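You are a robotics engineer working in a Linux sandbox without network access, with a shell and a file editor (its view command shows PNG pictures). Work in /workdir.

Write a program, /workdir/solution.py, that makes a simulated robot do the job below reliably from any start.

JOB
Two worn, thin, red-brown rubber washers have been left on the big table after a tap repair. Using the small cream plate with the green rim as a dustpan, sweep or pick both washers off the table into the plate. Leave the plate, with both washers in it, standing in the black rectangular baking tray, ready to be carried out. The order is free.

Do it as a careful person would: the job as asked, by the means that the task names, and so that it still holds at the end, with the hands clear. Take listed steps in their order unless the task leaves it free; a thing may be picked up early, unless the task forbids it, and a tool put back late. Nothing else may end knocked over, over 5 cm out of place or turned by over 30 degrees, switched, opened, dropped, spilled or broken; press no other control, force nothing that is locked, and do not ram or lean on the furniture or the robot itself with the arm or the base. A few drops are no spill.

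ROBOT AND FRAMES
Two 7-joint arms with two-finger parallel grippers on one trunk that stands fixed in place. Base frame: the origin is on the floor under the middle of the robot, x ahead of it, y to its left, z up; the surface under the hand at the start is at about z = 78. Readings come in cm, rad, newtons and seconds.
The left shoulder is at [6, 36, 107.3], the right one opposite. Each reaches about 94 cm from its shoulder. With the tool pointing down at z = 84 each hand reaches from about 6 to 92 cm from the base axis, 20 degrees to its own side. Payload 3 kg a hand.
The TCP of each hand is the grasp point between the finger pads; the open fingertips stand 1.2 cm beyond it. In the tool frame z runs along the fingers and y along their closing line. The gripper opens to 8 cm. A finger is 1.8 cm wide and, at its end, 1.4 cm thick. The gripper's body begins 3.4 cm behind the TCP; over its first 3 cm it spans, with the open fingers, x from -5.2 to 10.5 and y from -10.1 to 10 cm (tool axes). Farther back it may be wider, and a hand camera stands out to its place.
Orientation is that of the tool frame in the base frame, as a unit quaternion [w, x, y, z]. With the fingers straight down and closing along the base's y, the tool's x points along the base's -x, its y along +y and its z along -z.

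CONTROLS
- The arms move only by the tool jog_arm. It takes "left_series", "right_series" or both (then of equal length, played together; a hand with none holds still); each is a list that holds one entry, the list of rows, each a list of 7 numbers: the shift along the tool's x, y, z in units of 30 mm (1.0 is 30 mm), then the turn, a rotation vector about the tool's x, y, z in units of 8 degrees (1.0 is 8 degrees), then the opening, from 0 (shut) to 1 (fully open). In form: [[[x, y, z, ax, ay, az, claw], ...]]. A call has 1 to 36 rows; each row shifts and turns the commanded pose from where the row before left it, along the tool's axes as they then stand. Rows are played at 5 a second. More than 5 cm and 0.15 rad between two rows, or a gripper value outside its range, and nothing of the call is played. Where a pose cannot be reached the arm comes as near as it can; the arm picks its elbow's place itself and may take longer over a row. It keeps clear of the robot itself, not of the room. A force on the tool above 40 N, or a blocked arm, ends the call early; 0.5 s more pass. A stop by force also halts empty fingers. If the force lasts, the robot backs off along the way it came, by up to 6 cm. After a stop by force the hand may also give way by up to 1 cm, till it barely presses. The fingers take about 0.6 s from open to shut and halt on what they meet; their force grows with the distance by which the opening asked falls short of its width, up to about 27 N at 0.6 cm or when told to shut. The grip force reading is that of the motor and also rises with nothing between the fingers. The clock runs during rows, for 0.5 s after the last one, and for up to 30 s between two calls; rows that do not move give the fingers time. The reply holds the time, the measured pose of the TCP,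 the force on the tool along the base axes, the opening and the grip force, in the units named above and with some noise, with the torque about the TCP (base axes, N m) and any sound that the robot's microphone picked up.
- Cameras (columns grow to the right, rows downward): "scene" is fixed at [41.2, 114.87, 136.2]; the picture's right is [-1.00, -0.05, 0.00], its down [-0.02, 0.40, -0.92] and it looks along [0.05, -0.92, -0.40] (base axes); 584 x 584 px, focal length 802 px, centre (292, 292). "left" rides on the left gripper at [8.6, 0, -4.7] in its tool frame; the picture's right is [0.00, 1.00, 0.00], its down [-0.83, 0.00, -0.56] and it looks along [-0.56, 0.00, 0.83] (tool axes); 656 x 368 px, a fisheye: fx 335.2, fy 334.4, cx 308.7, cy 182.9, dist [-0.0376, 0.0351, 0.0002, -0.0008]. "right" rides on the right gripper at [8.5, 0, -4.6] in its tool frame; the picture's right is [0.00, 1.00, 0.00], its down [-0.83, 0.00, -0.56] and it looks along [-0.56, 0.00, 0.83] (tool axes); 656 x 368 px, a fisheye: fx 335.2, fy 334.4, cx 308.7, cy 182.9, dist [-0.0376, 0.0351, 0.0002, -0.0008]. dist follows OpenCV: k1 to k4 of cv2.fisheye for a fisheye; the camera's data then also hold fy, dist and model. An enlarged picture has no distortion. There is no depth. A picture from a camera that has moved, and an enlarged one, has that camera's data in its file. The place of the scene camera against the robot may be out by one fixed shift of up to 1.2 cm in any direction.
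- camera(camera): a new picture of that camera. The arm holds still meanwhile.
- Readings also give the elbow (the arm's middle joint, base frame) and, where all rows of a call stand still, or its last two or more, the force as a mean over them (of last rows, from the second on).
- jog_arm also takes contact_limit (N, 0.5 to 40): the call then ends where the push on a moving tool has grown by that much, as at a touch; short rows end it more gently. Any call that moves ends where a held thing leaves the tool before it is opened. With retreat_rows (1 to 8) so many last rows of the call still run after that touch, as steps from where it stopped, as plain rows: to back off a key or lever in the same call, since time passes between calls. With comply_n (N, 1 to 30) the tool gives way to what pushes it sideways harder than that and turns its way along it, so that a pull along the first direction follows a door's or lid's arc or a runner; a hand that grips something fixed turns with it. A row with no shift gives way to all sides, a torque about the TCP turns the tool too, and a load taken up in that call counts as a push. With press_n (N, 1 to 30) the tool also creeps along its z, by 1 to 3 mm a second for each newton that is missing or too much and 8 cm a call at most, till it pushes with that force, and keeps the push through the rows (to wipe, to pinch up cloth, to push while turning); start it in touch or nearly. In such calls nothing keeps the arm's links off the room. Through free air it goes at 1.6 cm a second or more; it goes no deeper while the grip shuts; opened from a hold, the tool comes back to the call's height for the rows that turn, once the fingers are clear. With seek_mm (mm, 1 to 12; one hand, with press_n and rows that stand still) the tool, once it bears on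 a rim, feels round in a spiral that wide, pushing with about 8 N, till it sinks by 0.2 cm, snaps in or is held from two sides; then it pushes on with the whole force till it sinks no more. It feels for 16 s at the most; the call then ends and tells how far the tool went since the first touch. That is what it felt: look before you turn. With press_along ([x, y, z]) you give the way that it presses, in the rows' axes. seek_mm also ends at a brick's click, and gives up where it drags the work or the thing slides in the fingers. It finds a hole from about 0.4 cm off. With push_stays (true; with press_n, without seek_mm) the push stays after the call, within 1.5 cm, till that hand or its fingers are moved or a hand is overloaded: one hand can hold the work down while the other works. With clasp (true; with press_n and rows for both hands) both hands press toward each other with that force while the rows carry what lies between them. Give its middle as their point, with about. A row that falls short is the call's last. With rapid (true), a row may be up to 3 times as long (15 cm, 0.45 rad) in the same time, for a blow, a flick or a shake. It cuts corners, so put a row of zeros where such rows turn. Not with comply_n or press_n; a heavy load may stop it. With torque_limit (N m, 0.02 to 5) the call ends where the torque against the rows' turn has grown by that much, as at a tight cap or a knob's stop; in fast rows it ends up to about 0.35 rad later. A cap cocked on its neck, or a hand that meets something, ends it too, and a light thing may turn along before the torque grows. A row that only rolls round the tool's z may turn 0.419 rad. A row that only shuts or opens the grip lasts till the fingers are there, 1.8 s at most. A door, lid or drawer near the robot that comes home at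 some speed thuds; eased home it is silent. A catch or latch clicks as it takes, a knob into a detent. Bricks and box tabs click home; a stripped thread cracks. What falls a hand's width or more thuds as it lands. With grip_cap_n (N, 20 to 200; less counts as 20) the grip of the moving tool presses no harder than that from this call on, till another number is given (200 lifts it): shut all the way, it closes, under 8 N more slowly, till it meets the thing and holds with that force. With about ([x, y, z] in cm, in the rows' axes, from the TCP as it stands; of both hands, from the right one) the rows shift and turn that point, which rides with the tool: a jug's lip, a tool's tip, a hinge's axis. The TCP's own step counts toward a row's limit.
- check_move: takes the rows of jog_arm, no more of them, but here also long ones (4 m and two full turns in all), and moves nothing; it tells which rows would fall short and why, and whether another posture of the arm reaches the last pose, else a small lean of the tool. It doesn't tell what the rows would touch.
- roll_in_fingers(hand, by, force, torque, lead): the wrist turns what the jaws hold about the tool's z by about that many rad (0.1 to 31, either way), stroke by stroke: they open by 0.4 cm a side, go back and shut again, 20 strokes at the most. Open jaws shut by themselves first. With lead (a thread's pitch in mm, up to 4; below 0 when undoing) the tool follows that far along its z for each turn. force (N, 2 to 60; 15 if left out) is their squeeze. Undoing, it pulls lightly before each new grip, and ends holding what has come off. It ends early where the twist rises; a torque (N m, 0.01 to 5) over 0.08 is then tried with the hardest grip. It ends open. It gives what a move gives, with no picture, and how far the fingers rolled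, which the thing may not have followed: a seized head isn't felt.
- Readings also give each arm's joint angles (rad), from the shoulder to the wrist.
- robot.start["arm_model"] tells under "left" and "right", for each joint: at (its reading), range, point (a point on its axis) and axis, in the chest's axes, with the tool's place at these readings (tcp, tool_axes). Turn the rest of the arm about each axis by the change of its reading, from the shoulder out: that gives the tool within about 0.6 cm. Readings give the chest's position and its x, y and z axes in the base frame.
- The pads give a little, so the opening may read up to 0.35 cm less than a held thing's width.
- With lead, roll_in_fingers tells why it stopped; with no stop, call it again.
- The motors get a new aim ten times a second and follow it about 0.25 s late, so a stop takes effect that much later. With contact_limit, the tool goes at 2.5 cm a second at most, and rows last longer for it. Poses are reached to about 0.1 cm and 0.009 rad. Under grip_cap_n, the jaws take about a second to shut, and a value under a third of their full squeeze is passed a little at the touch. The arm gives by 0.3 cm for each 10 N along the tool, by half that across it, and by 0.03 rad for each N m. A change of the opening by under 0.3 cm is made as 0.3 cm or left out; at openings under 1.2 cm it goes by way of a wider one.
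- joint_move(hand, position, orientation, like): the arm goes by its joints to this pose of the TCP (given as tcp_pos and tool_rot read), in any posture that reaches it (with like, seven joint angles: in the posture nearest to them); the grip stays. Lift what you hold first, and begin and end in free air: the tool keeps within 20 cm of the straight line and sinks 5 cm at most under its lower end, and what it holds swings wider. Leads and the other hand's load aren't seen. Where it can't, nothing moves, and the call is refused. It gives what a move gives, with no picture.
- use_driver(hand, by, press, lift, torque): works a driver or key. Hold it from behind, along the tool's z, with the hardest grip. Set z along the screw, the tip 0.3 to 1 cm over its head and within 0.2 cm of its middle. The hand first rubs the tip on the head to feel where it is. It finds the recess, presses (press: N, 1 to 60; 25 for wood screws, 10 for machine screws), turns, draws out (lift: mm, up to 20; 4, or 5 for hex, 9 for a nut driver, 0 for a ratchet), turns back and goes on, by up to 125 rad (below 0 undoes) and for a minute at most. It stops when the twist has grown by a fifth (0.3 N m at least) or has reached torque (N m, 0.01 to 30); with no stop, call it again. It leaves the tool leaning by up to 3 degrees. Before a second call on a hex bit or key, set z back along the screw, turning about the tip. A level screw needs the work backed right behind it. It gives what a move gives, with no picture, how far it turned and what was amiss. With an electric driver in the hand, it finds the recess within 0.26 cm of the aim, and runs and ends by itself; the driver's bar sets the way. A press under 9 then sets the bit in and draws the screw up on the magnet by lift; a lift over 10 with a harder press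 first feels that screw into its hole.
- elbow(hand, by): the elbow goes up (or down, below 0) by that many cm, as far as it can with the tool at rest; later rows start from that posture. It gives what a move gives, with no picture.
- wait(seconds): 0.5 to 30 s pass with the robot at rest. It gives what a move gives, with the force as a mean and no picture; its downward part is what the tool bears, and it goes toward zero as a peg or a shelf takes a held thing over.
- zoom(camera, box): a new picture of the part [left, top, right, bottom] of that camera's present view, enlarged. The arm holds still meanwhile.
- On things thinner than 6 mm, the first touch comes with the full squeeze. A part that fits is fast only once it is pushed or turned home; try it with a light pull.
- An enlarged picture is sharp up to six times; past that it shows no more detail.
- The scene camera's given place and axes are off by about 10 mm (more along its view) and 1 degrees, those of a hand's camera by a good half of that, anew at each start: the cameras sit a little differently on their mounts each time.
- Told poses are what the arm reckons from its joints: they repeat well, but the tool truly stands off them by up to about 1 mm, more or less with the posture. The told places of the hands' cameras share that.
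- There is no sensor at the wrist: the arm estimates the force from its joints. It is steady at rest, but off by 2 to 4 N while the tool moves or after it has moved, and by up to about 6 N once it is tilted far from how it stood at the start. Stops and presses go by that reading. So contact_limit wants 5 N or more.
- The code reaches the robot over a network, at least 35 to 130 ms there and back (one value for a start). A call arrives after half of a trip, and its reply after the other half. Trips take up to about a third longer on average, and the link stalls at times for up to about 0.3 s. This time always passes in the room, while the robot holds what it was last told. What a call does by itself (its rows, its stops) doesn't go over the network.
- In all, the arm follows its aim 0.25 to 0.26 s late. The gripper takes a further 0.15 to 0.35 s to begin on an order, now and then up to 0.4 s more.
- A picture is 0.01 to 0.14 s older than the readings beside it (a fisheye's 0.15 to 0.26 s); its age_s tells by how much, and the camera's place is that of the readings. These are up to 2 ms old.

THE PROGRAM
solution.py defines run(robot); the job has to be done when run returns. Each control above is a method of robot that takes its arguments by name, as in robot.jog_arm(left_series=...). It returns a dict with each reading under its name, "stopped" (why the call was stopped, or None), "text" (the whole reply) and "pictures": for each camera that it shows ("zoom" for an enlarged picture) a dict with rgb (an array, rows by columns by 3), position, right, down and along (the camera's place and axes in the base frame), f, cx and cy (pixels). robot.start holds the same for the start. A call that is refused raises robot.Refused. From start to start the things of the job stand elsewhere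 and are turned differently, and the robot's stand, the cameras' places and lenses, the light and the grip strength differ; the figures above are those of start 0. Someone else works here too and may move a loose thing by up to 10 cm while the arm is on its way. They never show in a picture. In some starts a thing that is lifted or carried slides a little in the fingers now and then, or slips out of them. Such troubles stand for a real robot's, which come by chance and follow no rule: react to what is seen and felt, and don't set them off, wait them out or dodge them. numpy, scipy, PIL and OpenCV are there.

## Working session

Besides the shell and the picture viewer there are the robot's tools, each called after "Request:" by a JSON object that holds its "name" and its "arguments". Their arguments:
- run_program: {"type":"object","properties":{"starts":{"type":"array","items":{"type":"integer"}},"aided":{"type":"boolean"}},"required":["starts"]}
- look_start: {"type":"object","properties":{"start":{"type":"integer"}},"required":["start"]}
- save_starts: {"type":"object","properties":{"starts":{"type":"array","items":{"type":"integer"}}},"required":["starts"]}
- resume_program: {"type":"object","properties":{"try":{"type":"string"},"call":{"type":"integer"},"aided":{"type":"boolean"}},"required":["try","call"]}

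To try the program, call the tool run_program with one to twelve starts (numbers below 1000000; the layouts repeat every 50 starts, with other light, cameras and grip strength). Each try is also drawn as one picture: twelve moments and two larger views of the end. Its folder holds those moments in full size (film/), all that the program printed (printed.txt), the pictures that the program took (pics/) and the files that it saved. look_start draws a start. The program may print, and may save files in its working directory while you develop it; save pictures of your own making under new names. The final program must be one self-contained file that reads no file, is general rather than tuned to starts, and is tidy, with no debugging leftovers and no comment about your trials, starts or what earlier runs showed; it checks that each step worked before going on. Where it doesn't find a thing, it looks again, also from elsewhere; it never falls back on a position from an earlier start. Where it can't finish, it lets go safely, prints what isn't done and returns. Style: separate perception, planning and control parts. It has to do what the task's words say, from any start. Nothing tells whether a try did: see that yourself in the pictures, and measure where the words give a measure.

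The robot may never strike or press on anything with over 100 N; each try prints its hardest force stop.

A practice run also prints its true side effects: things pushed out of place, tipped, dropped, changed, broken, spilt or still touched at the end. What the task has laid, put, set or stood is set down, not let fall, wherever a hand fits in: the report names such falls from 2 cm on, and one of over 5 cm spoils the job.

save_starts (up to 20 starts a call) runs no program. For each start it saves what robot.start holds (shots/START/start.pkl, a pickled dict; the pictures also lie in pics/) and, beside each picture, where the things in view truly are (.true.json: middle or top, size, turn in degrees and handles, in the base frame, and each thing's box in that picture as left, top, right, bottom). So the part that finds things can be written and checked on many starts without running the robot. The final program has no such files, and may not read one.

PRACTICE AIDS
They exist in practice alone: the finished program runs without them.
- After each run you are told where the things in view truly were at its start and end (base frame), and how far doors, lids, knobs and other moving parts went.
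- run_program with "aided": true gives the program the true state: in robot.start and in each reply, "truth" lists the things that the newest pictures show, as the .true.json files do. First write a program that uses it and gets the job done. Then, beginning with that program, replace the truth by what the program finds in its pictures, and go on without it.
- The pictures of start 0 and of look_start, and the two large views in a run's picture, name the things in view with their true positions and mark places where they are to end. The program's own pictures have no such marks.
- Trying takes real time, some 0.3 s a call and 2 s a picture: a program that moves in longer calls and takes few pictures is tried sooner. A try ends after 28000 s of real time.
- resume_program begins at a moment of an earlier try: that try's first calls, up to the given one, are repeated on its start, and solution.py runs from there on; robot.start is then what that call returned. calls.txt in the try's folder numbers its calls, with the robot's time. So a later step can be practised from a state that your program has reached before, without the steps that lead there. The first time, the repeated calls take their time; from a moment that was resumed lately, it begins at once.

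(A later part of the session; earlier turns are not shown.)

```bash
cd /workdir && cat build.sh && wc -l src/*.py && cat src/a_head.py
```

```text
cd /workdir; cat src/a_head.py src/b_perception.py src/c_plan.py src/d_control.py src/e_job.py > solution.py
[ "$1" = dev ] && cat dev/wrap.py >> solution.py
python -c "import solution" 2>&1 | tail -3; rm -f log.txt
  221 src/a_head.py
  318 src/b_perception.py
  277 src/c_plan.py
  115 src/d_control.py
  318 src/e_job.py
 1249 total
"""Stand the small plate in the baking tray and lay both tap washers in it.

The left hand does the work and looks with its own camera. The hand is too wide to
pinch the plate level, so the plate travels empty: it is pinched by its lip, rolled up
on its foot, carried low and rolled down in the tray. The washers follow one by one.

Lengths are in cm and angles in degrees, in the base frame.
"""
from dataclasses import dataclass, field, replace
from itertools import product

import cv2
import numpy as np
from scipy.ndimage import gaussian_filter1d
from scipy.optimize import least_squares
from scipy.spatial.transform import Rotation

# The things.
TABLE_Z = 78.0
PLATE_RADIUS, PLATE_HEIGHT = 9.5, 2.4
PLATE_FOOT_RADIUS, PLATE_FLOOR, PLATE_EDGE_HEIGHT = 5.2, 0.5, 2.0
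WELL_RADIUS, RIM_SLOPE = 6.3, 15.0
PLATE_PROFILE = ((0.0, PLATE_FLOOR), (4.7, PLATE_FLOOR), (5.5, 1.0), (6.5, 1.6), (8.0, 2.0), (PLATE_RADIUS, PLATE_HEIGHT))
BAND_RADIUS, BAND_HEIGHT = 9.3, 2.2      # the green band on the plate's lip
TRAY_FLARE = 0.2
TRAY_HALF = np.array([17.0, 13.0])
TRAY_HEIGHT, TRAY_FLOOR, TRAY_WALL = 2.5, 0.4, 0.5
WASHER_RADIUS, WASHER_HEIGHT, WASHER_COUNT = 1.2, 0.3, 2

LOW_HEIGHT, TALL_HEIGHT = 2.7, 55.0

# The robot.
SHOULDER = np.array([6.0, 36.0])
FINGERTIP, FINGER_THICKNESS, FULL_OPENING = 1.25, 1.4, 8.0
TOOL_DOWN = np.diag([-1.0, 1.0, -1.0])
WORK_MIDDLE, WORK_HALF = np.array([55.0, 20.0]), np.array([50.0, 75.0])
MOUNT_TRUST = 0.15
UP = np.array([0.0, 0.0, 1.0])


class Setback(Exception):
    """A step did not work out; the hand is empty and the job may be taken up again."""


# --------------------------------------------------------------------------- geometry

def sin(angle):
    return np.sin(np.radians(angle))


def cos(angle):
    return np.cos(np.radians(angle))


def wrap(angle):
    return (angle + 180.0) % 360.0 - 180.0


def heading(angle):
    """Level unit vector(s) at this angle from the base's x."""
    return np.stack([cos(angle), sin(angle)], axis=-1)


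def bearing(xy):
    """The direction in which the left shoulder sees this point."""
    dx, dy = np.asarray(xy)[:2] - SHOULDER
    return float(np.degrees(np.arctan2(dy, dx)))


def at_height(xy, z):
    xy = np.asarray(xy, float)
    return np.concatenate([xy, np.broadcast_to(np.asarray(z, float)[..., None], xy.shape[:-1] + (1,))], axis=-1)


def distance(a, b):
    return float(np.linalg.norm(np.asarray(a)[:2] - np.asarray(b)[:2]))


def finger_boxes(opening):
    """One finger as boxes (lowest and highest corner) in the tool frame; the other is its mirror image."""
    half = opening / 2
    return np.array([[[-0.9, half, -0.8], [0.9, half + FINGER_THICKNESS, FINGERTIP]],
                     [[-1.0, half, -1.6], [1.0, half + 2.0, -0.8]],
                     [[-1.1, half, -3.4], [1.1, half + 2.7, -1.6]]])


@dataclass(frozen=True)
class Pose:
    """A pose of the TCP. With all angles zero the fingers point down and the camera faces ahead."""
    pos: np.ndarray
    yaw: float = 0.0    # where the camera faces; never wrapped, so it keeps track of the wrist's wind-up
    tilt: float = 0.0   # the fingers swing to the camera's left
    lean: float = 0.0   # the fingers swing the way the camera faces

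    @property
    def axes(self):
        return Rotation.from_euler("ZXY", [self.yaw, self.tilt, -self.lean], degrees=True).as_matrix() @ TOOL_DOWN

    @staticmethod
    def from_reading(pos, quaternion, near_yaw):
        axes = Rotation.from_quat(np.roll(quaternion, -1)).as_matrix()
        yaw, tilt, pitch = Rotation.from_matrix(axes @ TOOL_DOWN).as_euler("ZXY", degrees=True)
        return Pose(np.array(pos, float), near_yaw + wrap(yaw - near_yaw), tilt, -pitch)

    def shifted(self, by):
        return replace(self, pos=self.pos + by)

    def with_z(self, z):
        return replace(self, pos=at_height(self.pos[:2], z))

    def blend(self, other, share):
        return Pose(*(a + share * (b - a) for a, b in zip(vars(self).values(), vars(other).values())))

    def span(self, other):
        """Shift and turn on the way to the other pose."""
        turn = np.linalg.norm([other.yaw - self.yaw, other.tilt - self.tilt, other.lean - self.lean])
        return float(np.linalg.norm(other.pos - self.pos)), float(turn)


@dataclass(frozen=True, eq=False)
class Plate:
    xy: np.ndarray
    base: float     # height of the middle of its foot
    slope: tuple = (0.0, 0.0)   # the level part of its axis, which points downhill

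    @property
    def axes(self):
        return Rotation.from_rotvec([-self.slope[1], self.slope[0], 0.0]).as_matrix()

    @property
    def band_centre(self):
        return at_height(self.xy, self.base) + BAND_HEIGHT * self.axes[:, 2]

    @property
    def is_level(self):
        return np.linalg.norm(self.slope) < sin(1.8)

    def surface(self, xy):
        """Height of the plate's upper face at this place."""
        offset = xy - self.xy
        return self.base + np.interp(np.linalg.norm(offset), *zip(*PLATE_PROFILE)) - offset @ self.slope


@dataclass(frozen=True, eq=False)
class Washer:
    xy: np.ndarray
    base: float


@dataclass(frozen=True)
class Tray:
    xy: np.ndarray
    yaw: float      # of the long side

    @property
    def axes(self):
        return np.array([heading(self.yaw), heading(self.yaw + 90.0)])

    def room_around(self, xy):
        """Distance from points to the nearest wall's inner face; negative outside."""
        local = (np.asarray(xy) - self.xy) @ self.axes.T
        spare = TRAY_HALF - TRAY_WALL - np.abs(local)
        return np.maximum(spare.min(axis=-1), 0.0) - np.linalg.norm(np.minimum(spare, 0.0), axis=-1)

    def outline(self, spacing=0.5, spare_corner=0.0):
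        """Points along the outer walls and their outward normals."""
        points, normals = [], []
        for axis in (0, 1):
            half = TRAY_HALF[1 - axis] - spare_corner
            run = np.linspace(-half, half, int(2 * half / spacing) + 1)[:, None] * self.axes[1 - axis]
            for normal in (self.axes[axis], -self.axes[axis]):
                points.append(self.xy + TRAY_HALF[axis] * normal + run)
                normals.append(np.broadcast_to(normal, run.shape))
        return np.vstack(points), np.vstack(normals)


@dataclass(frozen=True)
class Surroundings:
    table: np.ndarray   # corners of the cloth's outline
    low: np.ndarray     # points on low things that are not part of the job
    tall: np.ndarray    # points on tall ones

    def room_around(self, xy):
        """Distance from a point to the table's edge; negative outside."""
        return cv2.pointPolygonTest(np.float32(self.table), (float(xy[0]), float(xy[1])), True)


@dataclass
class Scene:
    """Where the things were last seen."""
    plate: Plate = None
    tray: Tray = None
    washers: list = field(default_factory=list)
    surroundings: Surroundings = None

    def is_in_plate(self, washer):
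        return distance(washer.xy, self.plate.xy) < WELL_RADIUS

    def is_on_plate(self, washer):
        return distance(washer.xy, self.plate.xy) < PLATE_RADIUS and washer.base > self.plate.base + PLATE_FLOOR / 2

    @property
    def loose_washers(self):
        return [washer for washer in self.washers if not self.is_in_plate(washer)]

    @property
    def washers_missing(self):
        return WASHER_COUNT - sum(map(self.is_in_plate, self.washers))

    @property
    def plate_in_tray(self):
        return self.tray.room_around(self.plate.xy) > PLATE_RADIUS + 0.5

    @property
    def plate_is_perched(self):
        """Whether the plate leans on something or lies across the tray's wall."""
        outside = self.tray.room_around(self.plate.xy) < -PLATE_RADIUS
        return not (self.plate.is_level and (outside or self.plate_in_tray))

    def ground_at(self, xy):
        return TABLE_Z + TRAY_FLOOR * (self.tray is not None and self.tray.room_around(xy) > 0.0)
```

```bash
cd /workdir && cat src/b_perception.py
```

```text
# ------------------------------------------------------------------------- perception

@dataclass(frozen=True)
class Camera:
    """A fisheye camera; the columns of `axes` are the picture's right, its down and the view."""
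    pos: np.ndarray
    axes: np.ndarray
    focal: np.ndarray
    centre: np.ndarray
    dist: np.ndarray

    @staticmethod
    def of(picture):
        axes = Rotation.from_matrix(np.column_stack([picture[key] for key in ("right", "down", "along")])).as_matrix()
        return Camera(np.asarray(picture["position"], float), axes, np.array([picture["f"], picture["fy"]]),
                      np.array([picture["cx"], picture["cy"]]), np.asarray(picture["dist"], float))

    def remounted(self, mount):
        """The camera after a small shift and turn (six numbers) along its own axes."""
        turn = Rotation.from_rotvec(mount[3:], degrees=True).as_matrix()
        return replace(self, pos=self.pos + self.axes @ mount[:3], axes=self.axes @ turn)

    def _bent(self, angle):
        return angle * np.polyval(np.append(self.dist[::-1], 1.0), angle ** 2)

    def pixels(self, points):
        local = (points - self.pos) @ self.axes
        aside = np.linalg.norm(local[..., :2], axis=-1, keepdims=True) + 1e-9
        angle = np.minimum(np.arctan2(aside, local[..., 2:]), 1.5)
        return self.centre + self.focal * self._bent(angle) * local[..., :2] / aside

    def on_plane(self, pixels, point, normal):
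        """Where the pixels' rays meet the plane through this point."""
        flat = (pixels - self.centre) / self.focal
        bent = np.linalg.norm(flat, axis=-1, keepdims=True) + 1e-9
        angle = bent
        for _ in range(8):
            angle = angle * bent / self._bent(angle)
        rays = np.concatenate([np.sin(angle) * flat / bent, np.cos(angle)], axis=-1) @ self.axes.T
        return self.pos + rays * ((point - self.pos) @ normal / (rays @ normal))[..., None]


@dataclass(frozen=True)
class Shades:
    """Logarithmic brightness and hues, all relative to the tablecloth; NaN where nothing is seen."""
    light: np.ndarray
    red: np.ndarray       # against green
    yellow: np.ndarray    # against blue

    @property
    def seen(self):
        return np.isfinite(self.light)

    @property
    def green(self):
        return np.minimum(-self.red, self.yellow - self.red / 2)

    @property
    def neutral(self):
        return np.hypot(self.red, self.yellow) < 0.25

    @property
    def cloth(self):
        return self.neutral & (self.light > -0.65)

    @property
    def black(self):
        return (np.abs(self.red) < 0.3) & (self.light < -0.65)

    @property
    def rubber(self):
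        return (self.red > 0.35) & (self.yellow < 1.6 * self.red)


def log_shades(rgb):
    red, green, blue = np.moveaxis(np.log(rgb.astype(np.float32) + 6.0), -1, 0)
    return np.dstack([(red + green + blue) / 3, red - green, (red + green) / 2 - blue])


def cloth_shade(picture):
    """The usual shade of the pale parts of a picture that shows much of the table."""
    shades = log_shades(picture["rgb"]).reshape(-1, 3)
    pale = shades[np.hypot(shades[:, 1], shades[:, 2]) < 0.35]
    return np.median(pale[pale[:, 0] > np.percentile(pale[:, 0], 90) - 0.7], axis=0)


class View:
    """A picture of the hand's camera, with the fingers and the lens's dark corners left out."""

    def __init__(self, picture, pose, opening, mount, cloth):
        self.told = Camera.of(picture)
        self.camera = self.told.remounted(mount)
        self.image = log_shades(picture["rgb"]) - cloth
        pixels = np.dstack(np.indices(self.image.shape[:2])[::-1])
        hidden = np.uint8(np.linalg.norm((pixels - self.told.centre) / self.told.focal, axis=-1) > 1.02)
        for low, high in finger_boxes(opening):
            corners = np.array(list(product(*zip(low - 0.5, high + 0.5))))
            for finger in (corners, corners * (1, -1, 1)):
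                outline = self.camera.pixels(pose.pos + finger @ pose.axes.T)
                cv2.fillConvexPoly(hidden, cv2.convexHull(np.int32(outline)), 1)
        self.image[hidden > 0] = np.nan

    def sample(self, points):
        """The shades at a two-dimensional array of points in the room."""
        where = self.camera.pixels(points).astype(np.float32)
        values = cv2.remap(self.image, where, None, cv2.INTER_LINEAR, borderValue=(np.nan,) * 3)
        return Shades(*np.moveaxis(values, -1, 0))


def grid(centre, half, cell):
    """Level points, `cell` apart, in a square or oblong round the centre."""
    steps = [cell * np.arange(-count, count + 1) for count in np.int32(np.ceil(np.broadcast_to(half, 2) / cell))]
    return centre + np.stack(np.meshgrid(*steps, indexing="ij"), axis=-1)


def mean_under(stencil, values):
    """For each cell, the mean of the values under a stencil centred on it; NaN counts as zero."""
    weights = np.float32(stencil / stencil.sum())
    return cv2.filter2D(np.nan_to_num(np.float32(values)), -1, weights, borderType=cv2.BORDER_CONSTANT)


def ring(inner, outer, cell):
    radius = np.linalg.norm(grid(0.0, outer, cell), axis=-1)
    return (radius >= inner) & (radius <= outer)


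def best_cell(score):
    return np.unravel_index(np.argmax(score), score.shape)


def green_ridge(shades, axis, cell):
    """How much greener each sample is than its neighbours to both sides along this axis."""
    green = gaussian_filter1d(np.maximum(shades.green, -0.08), 0.08 / cell, axis)
    aside = round(0.45 / cell)
    return green - np.maximum(np.roll(green, aside, axis), np.roll(green, -aside, axis))


def band_pixels(view, plate, reach=0.8):
    """Pixels of the green band within reach of where this plate would have it.

    Also gives the share of the band's visible part on which it is found.
    """
    cell = 0.025
    offsets = np.arange(-reach - 0.5, reach + 0.5, cell)
    spokes = heading(np.arange(0.0, 360.0, 3.0)) @ plate.axes.T[:2]
    points = plate.band_centre + (BAND_RADIUS + offsets)[:, None, None] * spokes
    shades = view.sample(points)
    ridge = np.nan_to_num(green_ridge(shades, 0, cell)) * (np.abs(offsets) <= reach)[:, None]
    visible = shades.seen[np.abs(offsets) < 0.8].all(axis=0)
    found = visible & (ridge.max(axis=0) > 0.02)
    return view.camera.pixels(points[ridge.argmax(axis=0)[found], found]), found.sum() / max(visible.sum(), 1)


def band_misfit(camera, pixels, plate):
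    centre = plate.band_centre
    return np.linalg.norm(camera.on_plane(pixels, centre, plate.axes[:, 2]) - centre, axis=-1) - BAND_RADIUS


def fit_plate(view, guess, level=True):
    """The plate near the guess, if its band is seen and is round. Finding its slope wants all of it in view."""
    def plate_of(values):
        return Plate(values[:2], values[2], (0.0, 0.0) if level else tuple(values[3:]))

    values = np.array([*guess.xy, guess.base, *guess.slope][:3 if level else 5])
    for reach in (1.6, 0.6) if level else (2.2, 1.6, 1.2, 0.6):
        pixels, share = band_pixels(view, plate_of(values), reach)
        if len(pixels) < (32 if level else 60):
            return None
        fit = least_squares(lambda v: band_misfit(view.camera, pixels, plate_of(v)), values, loss="cauchy", f_scale=0.15)
        values = fit.x
    is_round = share * np.mean(np.abs(fit.fun) < 0.15) > 0.6
    return plate_of(values) if is_round and abs(values[2] - guess.base) < 3.5 else None


def find_plate(view, level=True):
    """The plate, anywhere in view."""
    cell = 0.2
    xy = grid(WORK_MIDDLE, WORK_HALF, cell)
    shades = view.sample(at_height(xy, TABLE_Z + BAND_HEIGHT))
    ridge = np.clip(np.fmax(green_ridge(shades, 0, cell), green_ridge(shades, 1, cell)), 0.0, 0.06)
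    score = mean_under(ring(BAND_RADIUS - 0.5, BAND_RADIUS + 0.5, cell), ridge) * mean_under(ring(0.0, 8.5, cell), shades.cloth)
    return fit_plate(view, Plate(xy[best_cell(score)], TABLE_Z), level)


def fit_mount(views, plates):
    """The camera's shift and turn on its mount that makes these views of one plate agree.

    Gives the mount, the plate and the typical misfit that is left.
    """
    bands = [band_pixels(view, plate)[0] for view, plate in zip(views, plates)]

    def misfit(values):
        mount, plate = values[:6], Plate(values[6:8], values[8])
        errors = [band_misfit(view.told.remounted(mount), pixels, plate) for view, pixels in zip(views, bands)]
        return np.concatenate(errors + [mount * MOUNT_TRUST, [plate.base - TABLE_Z]])

    start = np.concatenate([np.zeros(6), plates[-1].xy, [TABLE_Z]])
    fit = least_squares(misfit, least_squares(misfit, start).x, loss="soft_l1", f_scale=0.05)
    return fit.x[:6], Plate(fit.x[6:8], fit.x[8]), float(np.percentile(np.abs(fit.fun), 75))


def band_shift(before, after):
    """By how many pixels the near part of a held plate's band has moved between two views."""
    def band(view):
        green = np.uint8(Shades(*np.moveaxis(view.image, -1, 0)).green > 0.15)
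        return cv2.morphologyEx(green, cv2.MORPH_OPEN, np.ones((3, 3), np.uint8))

    _, labels, stats, _ = cv2.connectedComponentsWithStats(band(before))
    longest = labels == 1 + np.argmax(stats[1:, cv2.CC_STAT_HEIGHT]) if len(stats) > 1 else labels == 0
    return float(np.percentile(cv2.distanceTransform(1 - band(after), cv2.DIST_L2, 3)[longest], 75))


def find_washers(view, base, centre=WORK_MIDDLE, half=WORK_HALF):
    """Red-brown discs of a washer's size that lie at this height on plain ground."""
    cell = 0.12
    xy = grid(centre, np.add(half, 2.5), cell)
    shades = view.sample(at_height(xy, base + WASHER_HEIGHT))
    rubber = shades.rubber
    around = ring(WASHER_RADIUS + 0.45, WASHER_RADIUS + 1.0, cell)
    plain = np.maximum(mean_under(around, shades.cloth) + 0.6 * mean_under(around, shades.black), mean_under(around, shades.black))
    score = mean_under(ring(0.6, WASHER_RADIUS - 0.15, cell), rubber) * plain
    washers = []
    while score.max() > 0.75:
        spot = peak = xy[best_cell(score)]
        for _ in range(2):
            spot = xy[rubber & (np.linalg.norm(xy - spot, axis=-1) < WASHER_RADIUS + 0.35)].mean(axis=0)
        washers.append(Washer(spot, base))
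        score[np.linalg.norm(xy - peak, axis=-1) < 1.8] = 0.0
    return washers


def settled(view, washer, scene):
    """The washer, moved along the line of sight onto what it lies on."""
    sight = at_height(washer.xy, washer.base + WASHER_HEIGHT) - view.camera.pos

    def lying_at(base):
        return Washer(view.camera.pos[:2] + sight[:2] * (base + WASHER_HEIGHT - view.camera.pos[2]) / sight[2], base)

    on_plate = washer
    for _ in range(6):
        on_plate = lying_at((on_plate.base + scene.plate.surface(on_plate.xy)) / 2)
    return on_plate if distance(on_plate.xy, scene.plate.xy) < PLATE_RADIUS else lying_at(scene.ground_at(washer.xy))


def fit_tray(view, guess):
    """The tray near the guess, from the places where its black walls end against the cloth.

    Also gives the share of its outline that is seen to fit.
    """
    tray, cell = guess, 0.1
    for reach in (3.5, 2.2):
        edge, normal = tray.outline(spacing=1.0, spare_corner=2.0)
        # A wall that faces the camera ends at its foot, the others at their top.
        facing = np.sum((view.camera.pos[:2] - edge) * normal, axis=1) > TRAY_FLARE * (view.camera.pos[2] - TABLE_Z)
        offsets = np.arange(-reach, reach, cell)
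        points = edge + (offsets[:, None] - facing * TRAY_FLARE * TRAY_HEIGHT)[..., None] * normal
        shades = view.sample(at_height(points, TABLE_Z + ~facing * TRAY_HEIGHT))
        span = np.arange(-8, 9)[:, None]
        step = mean_under(span < 0, shades.black) + mean_under(span > 0, shades.cloth)
        found = step.max(axis=0) > 1.8
        walls, sides = (edge + offsets[step.argmax(axis=0), None] * normal)[found], normal[found] @ tray.axes.T
        if np.abs(sides).sum(axis=0).min() < 8:
            return guess, 0.0

        def misfit(values):
            local = (walls - values[:2]) @ Tray(values[:2], values[2]).axes.T
            return np.sum(local * sides, axis=1) - np.abs(sides) @ TRAY_HALF
        fit = least_squares(misfit, [*tray.xy, tray.yaw], loss="cauchy", f_scale=0.3)
        tray = Tray(fit.x[:2], fit.x[2])
    return tray, np.sum(np.abs(fit.fun) < 0.7) / len(edge)


def guess_tray(view):
    """The likeliest place of a black oblong of the tray's size with cloth around it, if there is one."""
    cell = 1.0
    xy = grid(WORK_MIDDLE, WORK_HALF, cell)
    shades = view.sample(at_height(xy, TABLE_Z + TRAY_HEIGHT / 2))
    offsets = grid(0.0, np.linalg.norm(TRAY_HALF) + 4.0, cell)
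    best, guess = 0.25, None
    for yaw in range(0, 180, 6):
        room = Tray(np.zeros(2), yaw).room_around(offsets)
        inside, around = (room > 0.0) & (room < 3.0), (room < -1.0) & (room > -3.5)
        score = mean_under(inside, shades.black) * mean_under(around, shades.cloth)
        if score.max() > best:
            best, guess = score.max(), Tray(xy[best_cell(score)], yaw)
    return guess


def find_surroundings(views, tray, plate):
    """The table's outline and the other things on it. Small or black ones count as low, the rest as tall."""
    cell = 0.4
    xy = grid(WORK_MIDDLE, WORK_HALF, cell)
    maps = [view.sample(at_height(xy, TABLE_Z + LOW_HEIGHT / 2)) for view in views]

    def outlines(mask, narrowest):
        mask = cv2.morphologyEx(np.uint8(mask), cv2.MORPH_OPEN, np.uint8(ring(0.0, narrowest / 2, cell)))
        return cv2.findContours(mask, cv2.RETR_EXTERNAL, cv2.CHAIN_APPROX_NONE)[0]

    def points(outline):
        return xy[tuple(outline[:, 0, ::-1].T)]

    cloths = [max(found, key=cv2.contourArea) for shades in maps if (found := outlines(shades.cloth & (shades.red < 0.08), 4.0))]
    under_tray = outlines(tray.room_around(xy) > 0.0, 4.0)
    hull = cv2.convexHull(np.vstack([*cloths, *under_tray]))
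    table = cv2.fillConvexPoly(np.zeros(xy.shape[:2], np.uint8), hull, 1)
    inland = cv2.erode(table, np.uint8(ring(0.0, 3.0, cell))) > 0
    unknown = (tray.room_around(xy) < -2.5) & (np.linalg.norm(xy - plate.xy, axis=-1) > PLATE_RADIUS + 2.5)
    low, tall = [np.empty((0, 3))], [np.empty((0, 3))]
    for shades in maps:
        other = unknown & shades.seen & ~shades.cloth & ~shades.rubber
        for outline in outlines(other & inland, 1.2):
            low += [at_height(points(outline)[::2], TABLE_Z + z) for z in (LOW_HEIGHT / 2, LOW_HEIGHT)]
        for outline in outlines(other & ~shades.neutral & ~shades.black, 6.0):
            if inland[tuple(outline[:, 0, ::-1].T)].any():
                tall += [at_height(points(outline)[::5], TABLE_Z + z) for z in np.arange(4.0, TALL_HEIGHT, 5.0)]
    return Surroundings(points(hull), np.vstack(low), np.vstack(tall))
```

```bash
cd /workdir && cat src/c_plan.py
```

```text
# --------------------------------------------------------------------------- planning

REACH = 78.0                    # of the wrist, level from the shoulder
LOOK_HEIGHT, CARRY_HEIGHT = 3.2, 3.5
HOOK_TILT, HOOK_OPENING = 4.5, 6.5
ROLL_UP = ((3.0, 7.0), (6.0, 11.0), (10.0, 19.0), (15.0, 27.0), (20.0, 33.0))   # the plate's roll, the hand's tilt
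WASHER_OPENING, RELEASE_OPENING = 4.2, 2.8
BODY_BOXES = np.array([[[-5.2, 0.0, -10.0], [3.2, 10.2, -3.4]],
                       [[0.0, 0.0, -10.0], [10.5, 2.2, -3.4]],
                       [[-9.0, 0.0, -28.0], [9.0, 9.0, -10.0]]])


def hand_gap(pose, opening, points):
    """Least distance from the points to the hand, taken as a few boxes in the tool frame."""
    boxes = np.concatenate([finger_boxes(opening), BODY_BOXES])
    local = (points - pose.pos) @ pose.axes
    local[:, 1] = np.abs(local[:, 1])
    outside = np.maximum(np.maximum(boxes[:, None, 0] - local, local - boxes[:, None, 1]), 0.0)
    return float(np.linalg.norm(outside, axis=-1).min(initial=np.inf))


def level_gap(xy, points):
    return float(np.linalg.norm(points[:, :2] - xy, axis=1).min(initial=np.inf))


def circle(xy, radius, z, spacing=0.5):
    angles = np.linspace(0.0, 360.0, int(2 * np.pi * radius / spacing) + 1, endpoint=False)
    return at_height(xy + radius * heading(angles), z)


def low_points(scene, xy, leave_out=()):
    """Points near this place on the low things that the hand could run into."""
    edge, normal = scene.tray.outline()
    points = [scene.surroundings.low] + [at_height(edge - inset * normal, TABLE_Z + TRAY_HEIGHT) for inset in (0.0, TRAY_WALL)]
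    points += [circle(washer.xy, WASHER_RADIUS, washer.base + WASHER_HEIGHT) for washer in scene.washers if washer not in leave_out]
    if scene.plate not in leave_out:
        points += [circle(scene.plate.xy, radius, scene.plate.base + z) for radius, z in PLATE_PROFILE[2:]]
    points = np.vstack(points)
    return points[np.linalg.norm(points[:, :2] - xy, axis=1) < 25.0]


def crowding(gap, enough):
    """Cost of a clearance: nothing from `enough` on, steep towards a touch."""
    return 400.0 * max(0.0, 1.0 - gap / enough) ** 2


def tall_crowding(scene, pose):
    return crowding(hand_gap(pose, FULL_OPENING, scene.surroundings.tall), 8.0)


def wrist_place(pose):
    return pose.pos - 21.0 * pose.axes[:, 2]


def strain(pose):
    """Cost of a wound-up or straightened wrist and of a cramped or stretched arm."""
    reach, ahead = distance(wrist_place(pose), SHOULDER), bearing(pose.pos)
    outward = np.degrees(np.arcsin(pose.axes[:2, 2] @ heading(ahead)))
    straightened = max(0.0, outward - np.interp(distance(pose.pos, SHOULDER), (55.0, 70.0, 78.0), (11.0, 22.0, 33.0)))
    return (((pose.yaw - ahead + 30.0) / 35.0) ** 2 + (straightened / 3.0) ** 2
            + (max(0.0, 42.0 - reach) / 4.0) ** 2 + max(0.0, reach - REACH + 4.0) ** 2)


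def view_pose(xy, height, turn=0.0):
    """A pose, fingers down, whose camera has this point of the table in the middle of its picture."""
    yaw = bearing(xy) + turn
    spot = xy - (0.55 * (height + 4.7) - 8.6) * heading(yaw)
    spot = spot - max(0.0, distance(spot, SHOULDER) - REACH + 4.0) * heading(bearing(spot))
    return Pose(at_height(spot, TABLE_Z + height), yaw)


@dataclass(frozen=True)
class LipHold:
    """A way to hold the plate: one finger in its well, the other's pad hooked under its lip."""
    plate: Plate
    yaw: float
    side: int       # +1: the hand is on the camera's right of the plate

    @property
    def outward(self):
        return heading(self.yaw - 90.0 * self.side)

    def _pose(self, radius, height, tilt):
        return Pose(at_height(self.plate.xy + radius * self.outward, self.plate.base + height), self.yaw, self.side * tilt)

    def _beside(self, pad, opening, tilt, lift):
        """The pose and opening with the outer pad this far from the plate's middle and its tip this high."""
        height = lift + FINGERTIP * cos(tilt) + (opening / 2 + FINGER_THICKNESS) * sin(tilt)
        return self._pose(pad - opening / 2 * cos(tilt) + (height - PLATE_EDGE_HEIGHT) * sin(tilt), height, tilt), opening

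    def _rolled(self, roll, tilt):
        """The fingers are shut on the plate, which stands on the far edge of its foot."""
        along = PLATE_FOOT_RADIUS + np.interp(roll + tilt, (11.0, 17.5, 29.0, 52.0), (7.2, 7.0, 6.7, 6.55))
        above = np.interp(roll + tilt, (11.0, 29.0, 43.0), (1.43, 1.36, 1.25))
        return self._pose(along * cos(roll) - above * sin(roll) - PLATE_FOOT_RADIUS, along * sin(roll) + above * cos(roll), tilt)

    def on_ground(self, base):
        return replace(self, plate=replace(self.plate, base=base))

    def straddle(self):
        """The outer fingertip stands on the ground beside the lip."""
        return self._beside(10.2, HOOK_OPENING, HOOK_TILT, 0.0)[0]

    def slide_in(self):
        """The outer fingertip, pressed on the ground, brings the top of its pad under the lip."""
        return [self._beside(pad, HOOK_OPENING, HOOK_TILT, -0.15)[0] for pad in (10.2, 8.7)]

    def close_in(self):
        """Poses, each with its opening, that bring the inner finger to the well's wall."""
        return [self._beside(8.7, HOOK_OPENING, HOOK_TILT, -0.15), self._beside(8.6, 4.0, HOOK_TILT, -0.15),
                self._beside(8.5, 2.9, 6.0, 0.35)]

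    def roll_up(self):
        return [self._rolled(*stage) for stage in ROLL_UP]

    def aloft(self):
        return self.on_ground(TABLE_Z + CARRY_HEIGHT).roll_up()[-1]

    def roll_down(self):
        return self.roll_up()[:2:-1]

    def unhook(self):
        """Poses, each with its opening, that let the lip down and take the pad out from under it."""
        return [(self._rolled(10.0, 19.0), 1.5), (self._rolled(7.0, 13.0), 2.1), (self._rolled(3.5, 7.5), 2.8),
                self._beside(9.0, 4.4, 5.0, 0.3), self._beside(10.2, HOOK_OPENING, 5.0, 0.3)]

    def strain(self):
        return (strain(self.straddle()) + strain(self.aloft())) / 2


@dataclass(frozen=True)
class PlateMove:
    pickup: LipHold
    landing: LipHold
    bow: float      # how far the way bends to the left

    def way(self, shares):
        """The holds at these shares of the way."""
        start, end = self.pickup, self.landing
        chord = end.plate.xy - start.plate.xy
        left = np.array([-chord[1], chord[0]]) / max(np.linalg.norm(chord), 1.0)
        return [LipHold(Plate(start.plate.xy + share * chord + self.bow * sin(180.0 * share) * left, TABLE_Z),
                        start.yaw + share * (end.yaw - start.yaw), start.side) for share in shares]

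    def outline(self):
        """The main poses of the whole move."""
        down = self.pickup.straddle()
        return [down.shifted(12.0 * UP), down, *(hold.aloft() for hold in self.way(np.linspace(0.0, 1.0, 5))),
                *self.landing.roll_down(), self.landing.straddle()]


def lip_holds(plate, sides=(1, -1)):
    return [LipHold(plate, bearing(plate.xy) + turn, side) for side in sides for turn in range(-150, 91, 10)]


def cheapest(candidates, cost, count):
    """The best candidates, each after its cost."""
    return sorted(((cost(candidate), candidate) for candidate in candidates), key=lambda pair: pair[0])[:count]


def plan_pickups(scene, side):
    points = low_points(scene, scene.plate.xy, leave_out=(scene.plate,))

    def cost(hold):
        stages = [(hold.straddle(), HOOK_OPENING), *hold.close_in(), (hold.roll_up()[-1], 0.5)]
        footing = scene.surroundings.room_around(hold.plate.xy + 11.0 * hold.outward)
        return (hold.strain() + crowding(min(hand_gap(pose, opening, points) for pose, opening in stages), 1.2)
                + crowding(footing, 4.0) + tall_crowding(scene, hold.straddle()) + tall_crowding(scene, hold.aloft()))
    return cheapest(lip_holds(scene.plate, [side]), cost, 6)


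def plan_landings(scene, side):
    tray = scene.tray
    spots = [tray.xy + np.array(offset) @ tray.axes for offset in product((-4.5, -2.0, 0.0, 2.0, 4.5), (-0.8, 0.0, 0.8))]
    washers = np.array([washer.xy for washer in scene.loose_washers]).reshape(-1, 2)

    def cost(hold):
        xy = hold.plate.xy
        room = crowding(tray.room_around(xy) - PLATE_RADIUS, 2.4) + crowding(tray.room_around(xy + 12.3 * hold.outward), 1.2)
        return hold.strain() + room + 0.5 * distance(xy, tray.xy) + crowding(level_gap(xy, washers), PLATE_RADIUS + 3.0)
    holds = [hold for xy in spots for hold in lip_holds(Plate(xy, TABLE_Z + TRAY_FLOOR), [side])]
    return cheapest(holds, cost, 6)


def way_cost(scene, move):
    """The plate keeps over the table and off tall things, and goes round low ones where it can."""
    around = scene.surroundings
    spots = [hold.plate.xy for hold in move.way(np.linspace(0.1, 0.9, 9))]
    over_low = max(0.0, PLATE_RADIUS + 1.0 - min(level_gap(xy, around.low) for xy in spots))
    return ((move.bow / 3.0) ** 2 + over_low ** 2 + crowding(min(map(around.room_around, spots)), PLATE_RADIUS)
            + crowding(min(level_gap(xy, around.tall) for xy in spots) - PLATE_RADIUS, 6.0))


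def plan_plate_moves(scene):
    """Ways to bring the plate into the tray, best first."""
    rated = []
    for side in (1, -1):
        pickups, landings = plan_pickups(scene, side), plan_landings(scene, side)
        bows = [PlateMove(pickups[0][1], landings[0][1], bow) for bow in range(-12, 13, 2)]
        bow = min(bows, key=lambda move: way_cost(scene, move)).bow
        for (first, pickup), (last, landing) in product(pickups, landings):
            move = PlateMove(pickup, landing, bow)
            passing = max(tall_crowding(scene, hold.aloft()) for hold in move.way((0.25, 0.5, 0.75, 1.0)))
            rated.append((first + last + passing + abs(landing.yaw - pickup.yaw) / 40.0, move))
    return [move for _, move in sorted(rated, key=lambda pair: pair[0])]


def plan_refuge(scene, move, share):
    """The hold on the way that is nearest to this share of it and lets the plate down on free ground."""
    def low_edge_inside(hold):
        return scene.tray.room_around(hold.plate.xy - 8.0 * hold.outward) > 0.0

    if low_edge_inside(move.way([share])[0]):
        return move.landing
    for hold in move.way(np.arange(share, 0.0, -0.04)):
        finger = hold.plate.xy + 12.0 * hold.outward
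        if (max(scene.tray.room_around(xy) + radius for xy, radius in ((hold.plate.xy, PLATE_RADIUS), (finger, 1.0))) < -3.0
                and min(level_gap(xy, scene.surroundings.low) - radius for xy, radius in ((hold.plate.xy, PLATE_RADIUS), (finger, 1.0))) > 0.5):
            return hold
    return move.pickup


def plan_drag(scene):
    """The pose of the shut fingers in the well of a perched plate, and the shift that brings it onto flat ground."""
    plate, tray, around = scene.plate, scene.tray, scene.surroundings
    downhill = np.array(plate.slope) / max(np.linalg.norm(plate.slope), sin(3.0))
    inward = tray.room_around(plate.xy + 2.0 * downhill) > 0.0

    def spot_cost(xy):
        from_wall = (tray.room_around(xy) if inward else -tray.room_around(xy) - TRAY_WALL) - PLATE_RADIUS
        return (distance(xy, plate.xy) - 0.5 * downhill @ (xy - plate.xy) + crowding(from_wall, 2.2)
                + (not inward) * (crowding(around.room_around(xy), PLATE_RADIUS) + crowding(level_gap(xy, around.low), PLATE_RADIUS + 1.5)))
    spots = [plate.xy + far * heading(angle) for far in np.arange(1.5, 14.0) for angle in range(0, 360, 10)]
    shift = cheapest(spots, spot_cost, 1)[0][1] - plate.xy
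    ahead = np.degrees(np.arctan2(shift[1], shift[0]))
    washers = np.vstack([np.empty((0, 3))] + [circle(washer.xy, WASHER_RADIUS, 0.0) for washer in scene.washers])
    poses = [Pose(at_height(xy, plate.surface(xy) + FINGERTIP), bearing(xy) + turn) for turn in range(-110, 61, 10)
             for xy in plate.xy + 3.0 * heading(ahead + np.arange(-60, 61, 10))]

    def pose_cost(pose):
        gap = hand_gap(pose.with_z(FINGERTIP), 0.0, washers)
        return strain(pose) + strain(pose.shifted(at_height(shift, 0.0))) + crowding(gap, 0.5) - 10.0 * heading(ahead) @ (pose.pos[:2] - plate.xy)
    return cheapest(poses, pose_cost, 1)[0][1], at_height(shift + 1.2 * heading(ahead), 0.0)


def plan_washer_grasp(scene, washer):
    """The cost and the pose with the fingertips on the ground on both sides of the washer."""
    spot, ahead = at_height(washer.xy, washer.base), bearing(washer.xy)
    if scene.is_on_plate(washer):
        dx, dy = washer.xy - scene.plate.xy
        yaws = ahead + wrap(np.degrees(np.arctan2(dy, dx)) + np.array([0.0, 180.0]) - ahead + 30.0) - 30.0
        poses = [Pose(spot, yaws[0], lean=RIM_SLOPE), Pose(spot, yaws[1], lean=-RIM_SLOPE)]
        points = low_points(scene, washer.xy, leave_out=(washer, scene.plate))
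    else:
        poses = [Pose(spot, ahead + turn) for turn in range(-130, 71, 10)]
        points = low_points(scene, washer.xy, leave_out=(washer,))

    def cost(pose):
        return strain(pose) + crowding(hand_gap(pose, WASHER_OPENING, points), 1.5) + tall_crowding(scene, pose)
    return cheapest([pose.shifted(-FINGERTIP * pose.axes[:, 2]) for pose in poses], cost, 1)[0]


def plan_washer_drop(scene, hold):
    """The pose that lays a held washer on a free part of the plate's floor, out of the way of this hold's finger."""
    plate = scene.plate
    points = low_points(scene, plate.xy)
    wanted = plate.xy - 1.0 * hold.outward + np.outer((1.7, -1.7), heading(hold.yaw))
    spots = [*wanted, *circle(plate.xy, 2.4, 0.0, spacing=1.0)[:, :2], plate.xy]
    poses = [Pose(at_height(xy, plate.base + PLATE_FLOOR + FINGERTIP), bearing(plate.xy) + turn)
             for xy in spots for turn in range(-110, 61, 10)]

    def cost(pose):
        gap = min(hand_gap(pose, RELEASE_OPENING, points), level_gap(pose.pos[:2], points) - WASHER_RADIUS)
        return strain(pose) + crowding(gap, 0.8) + 2.0 * level_gap(pose.pos[:2], wanted) ** 2
    return cheapest(poses, cost, 1)[0][1]
```

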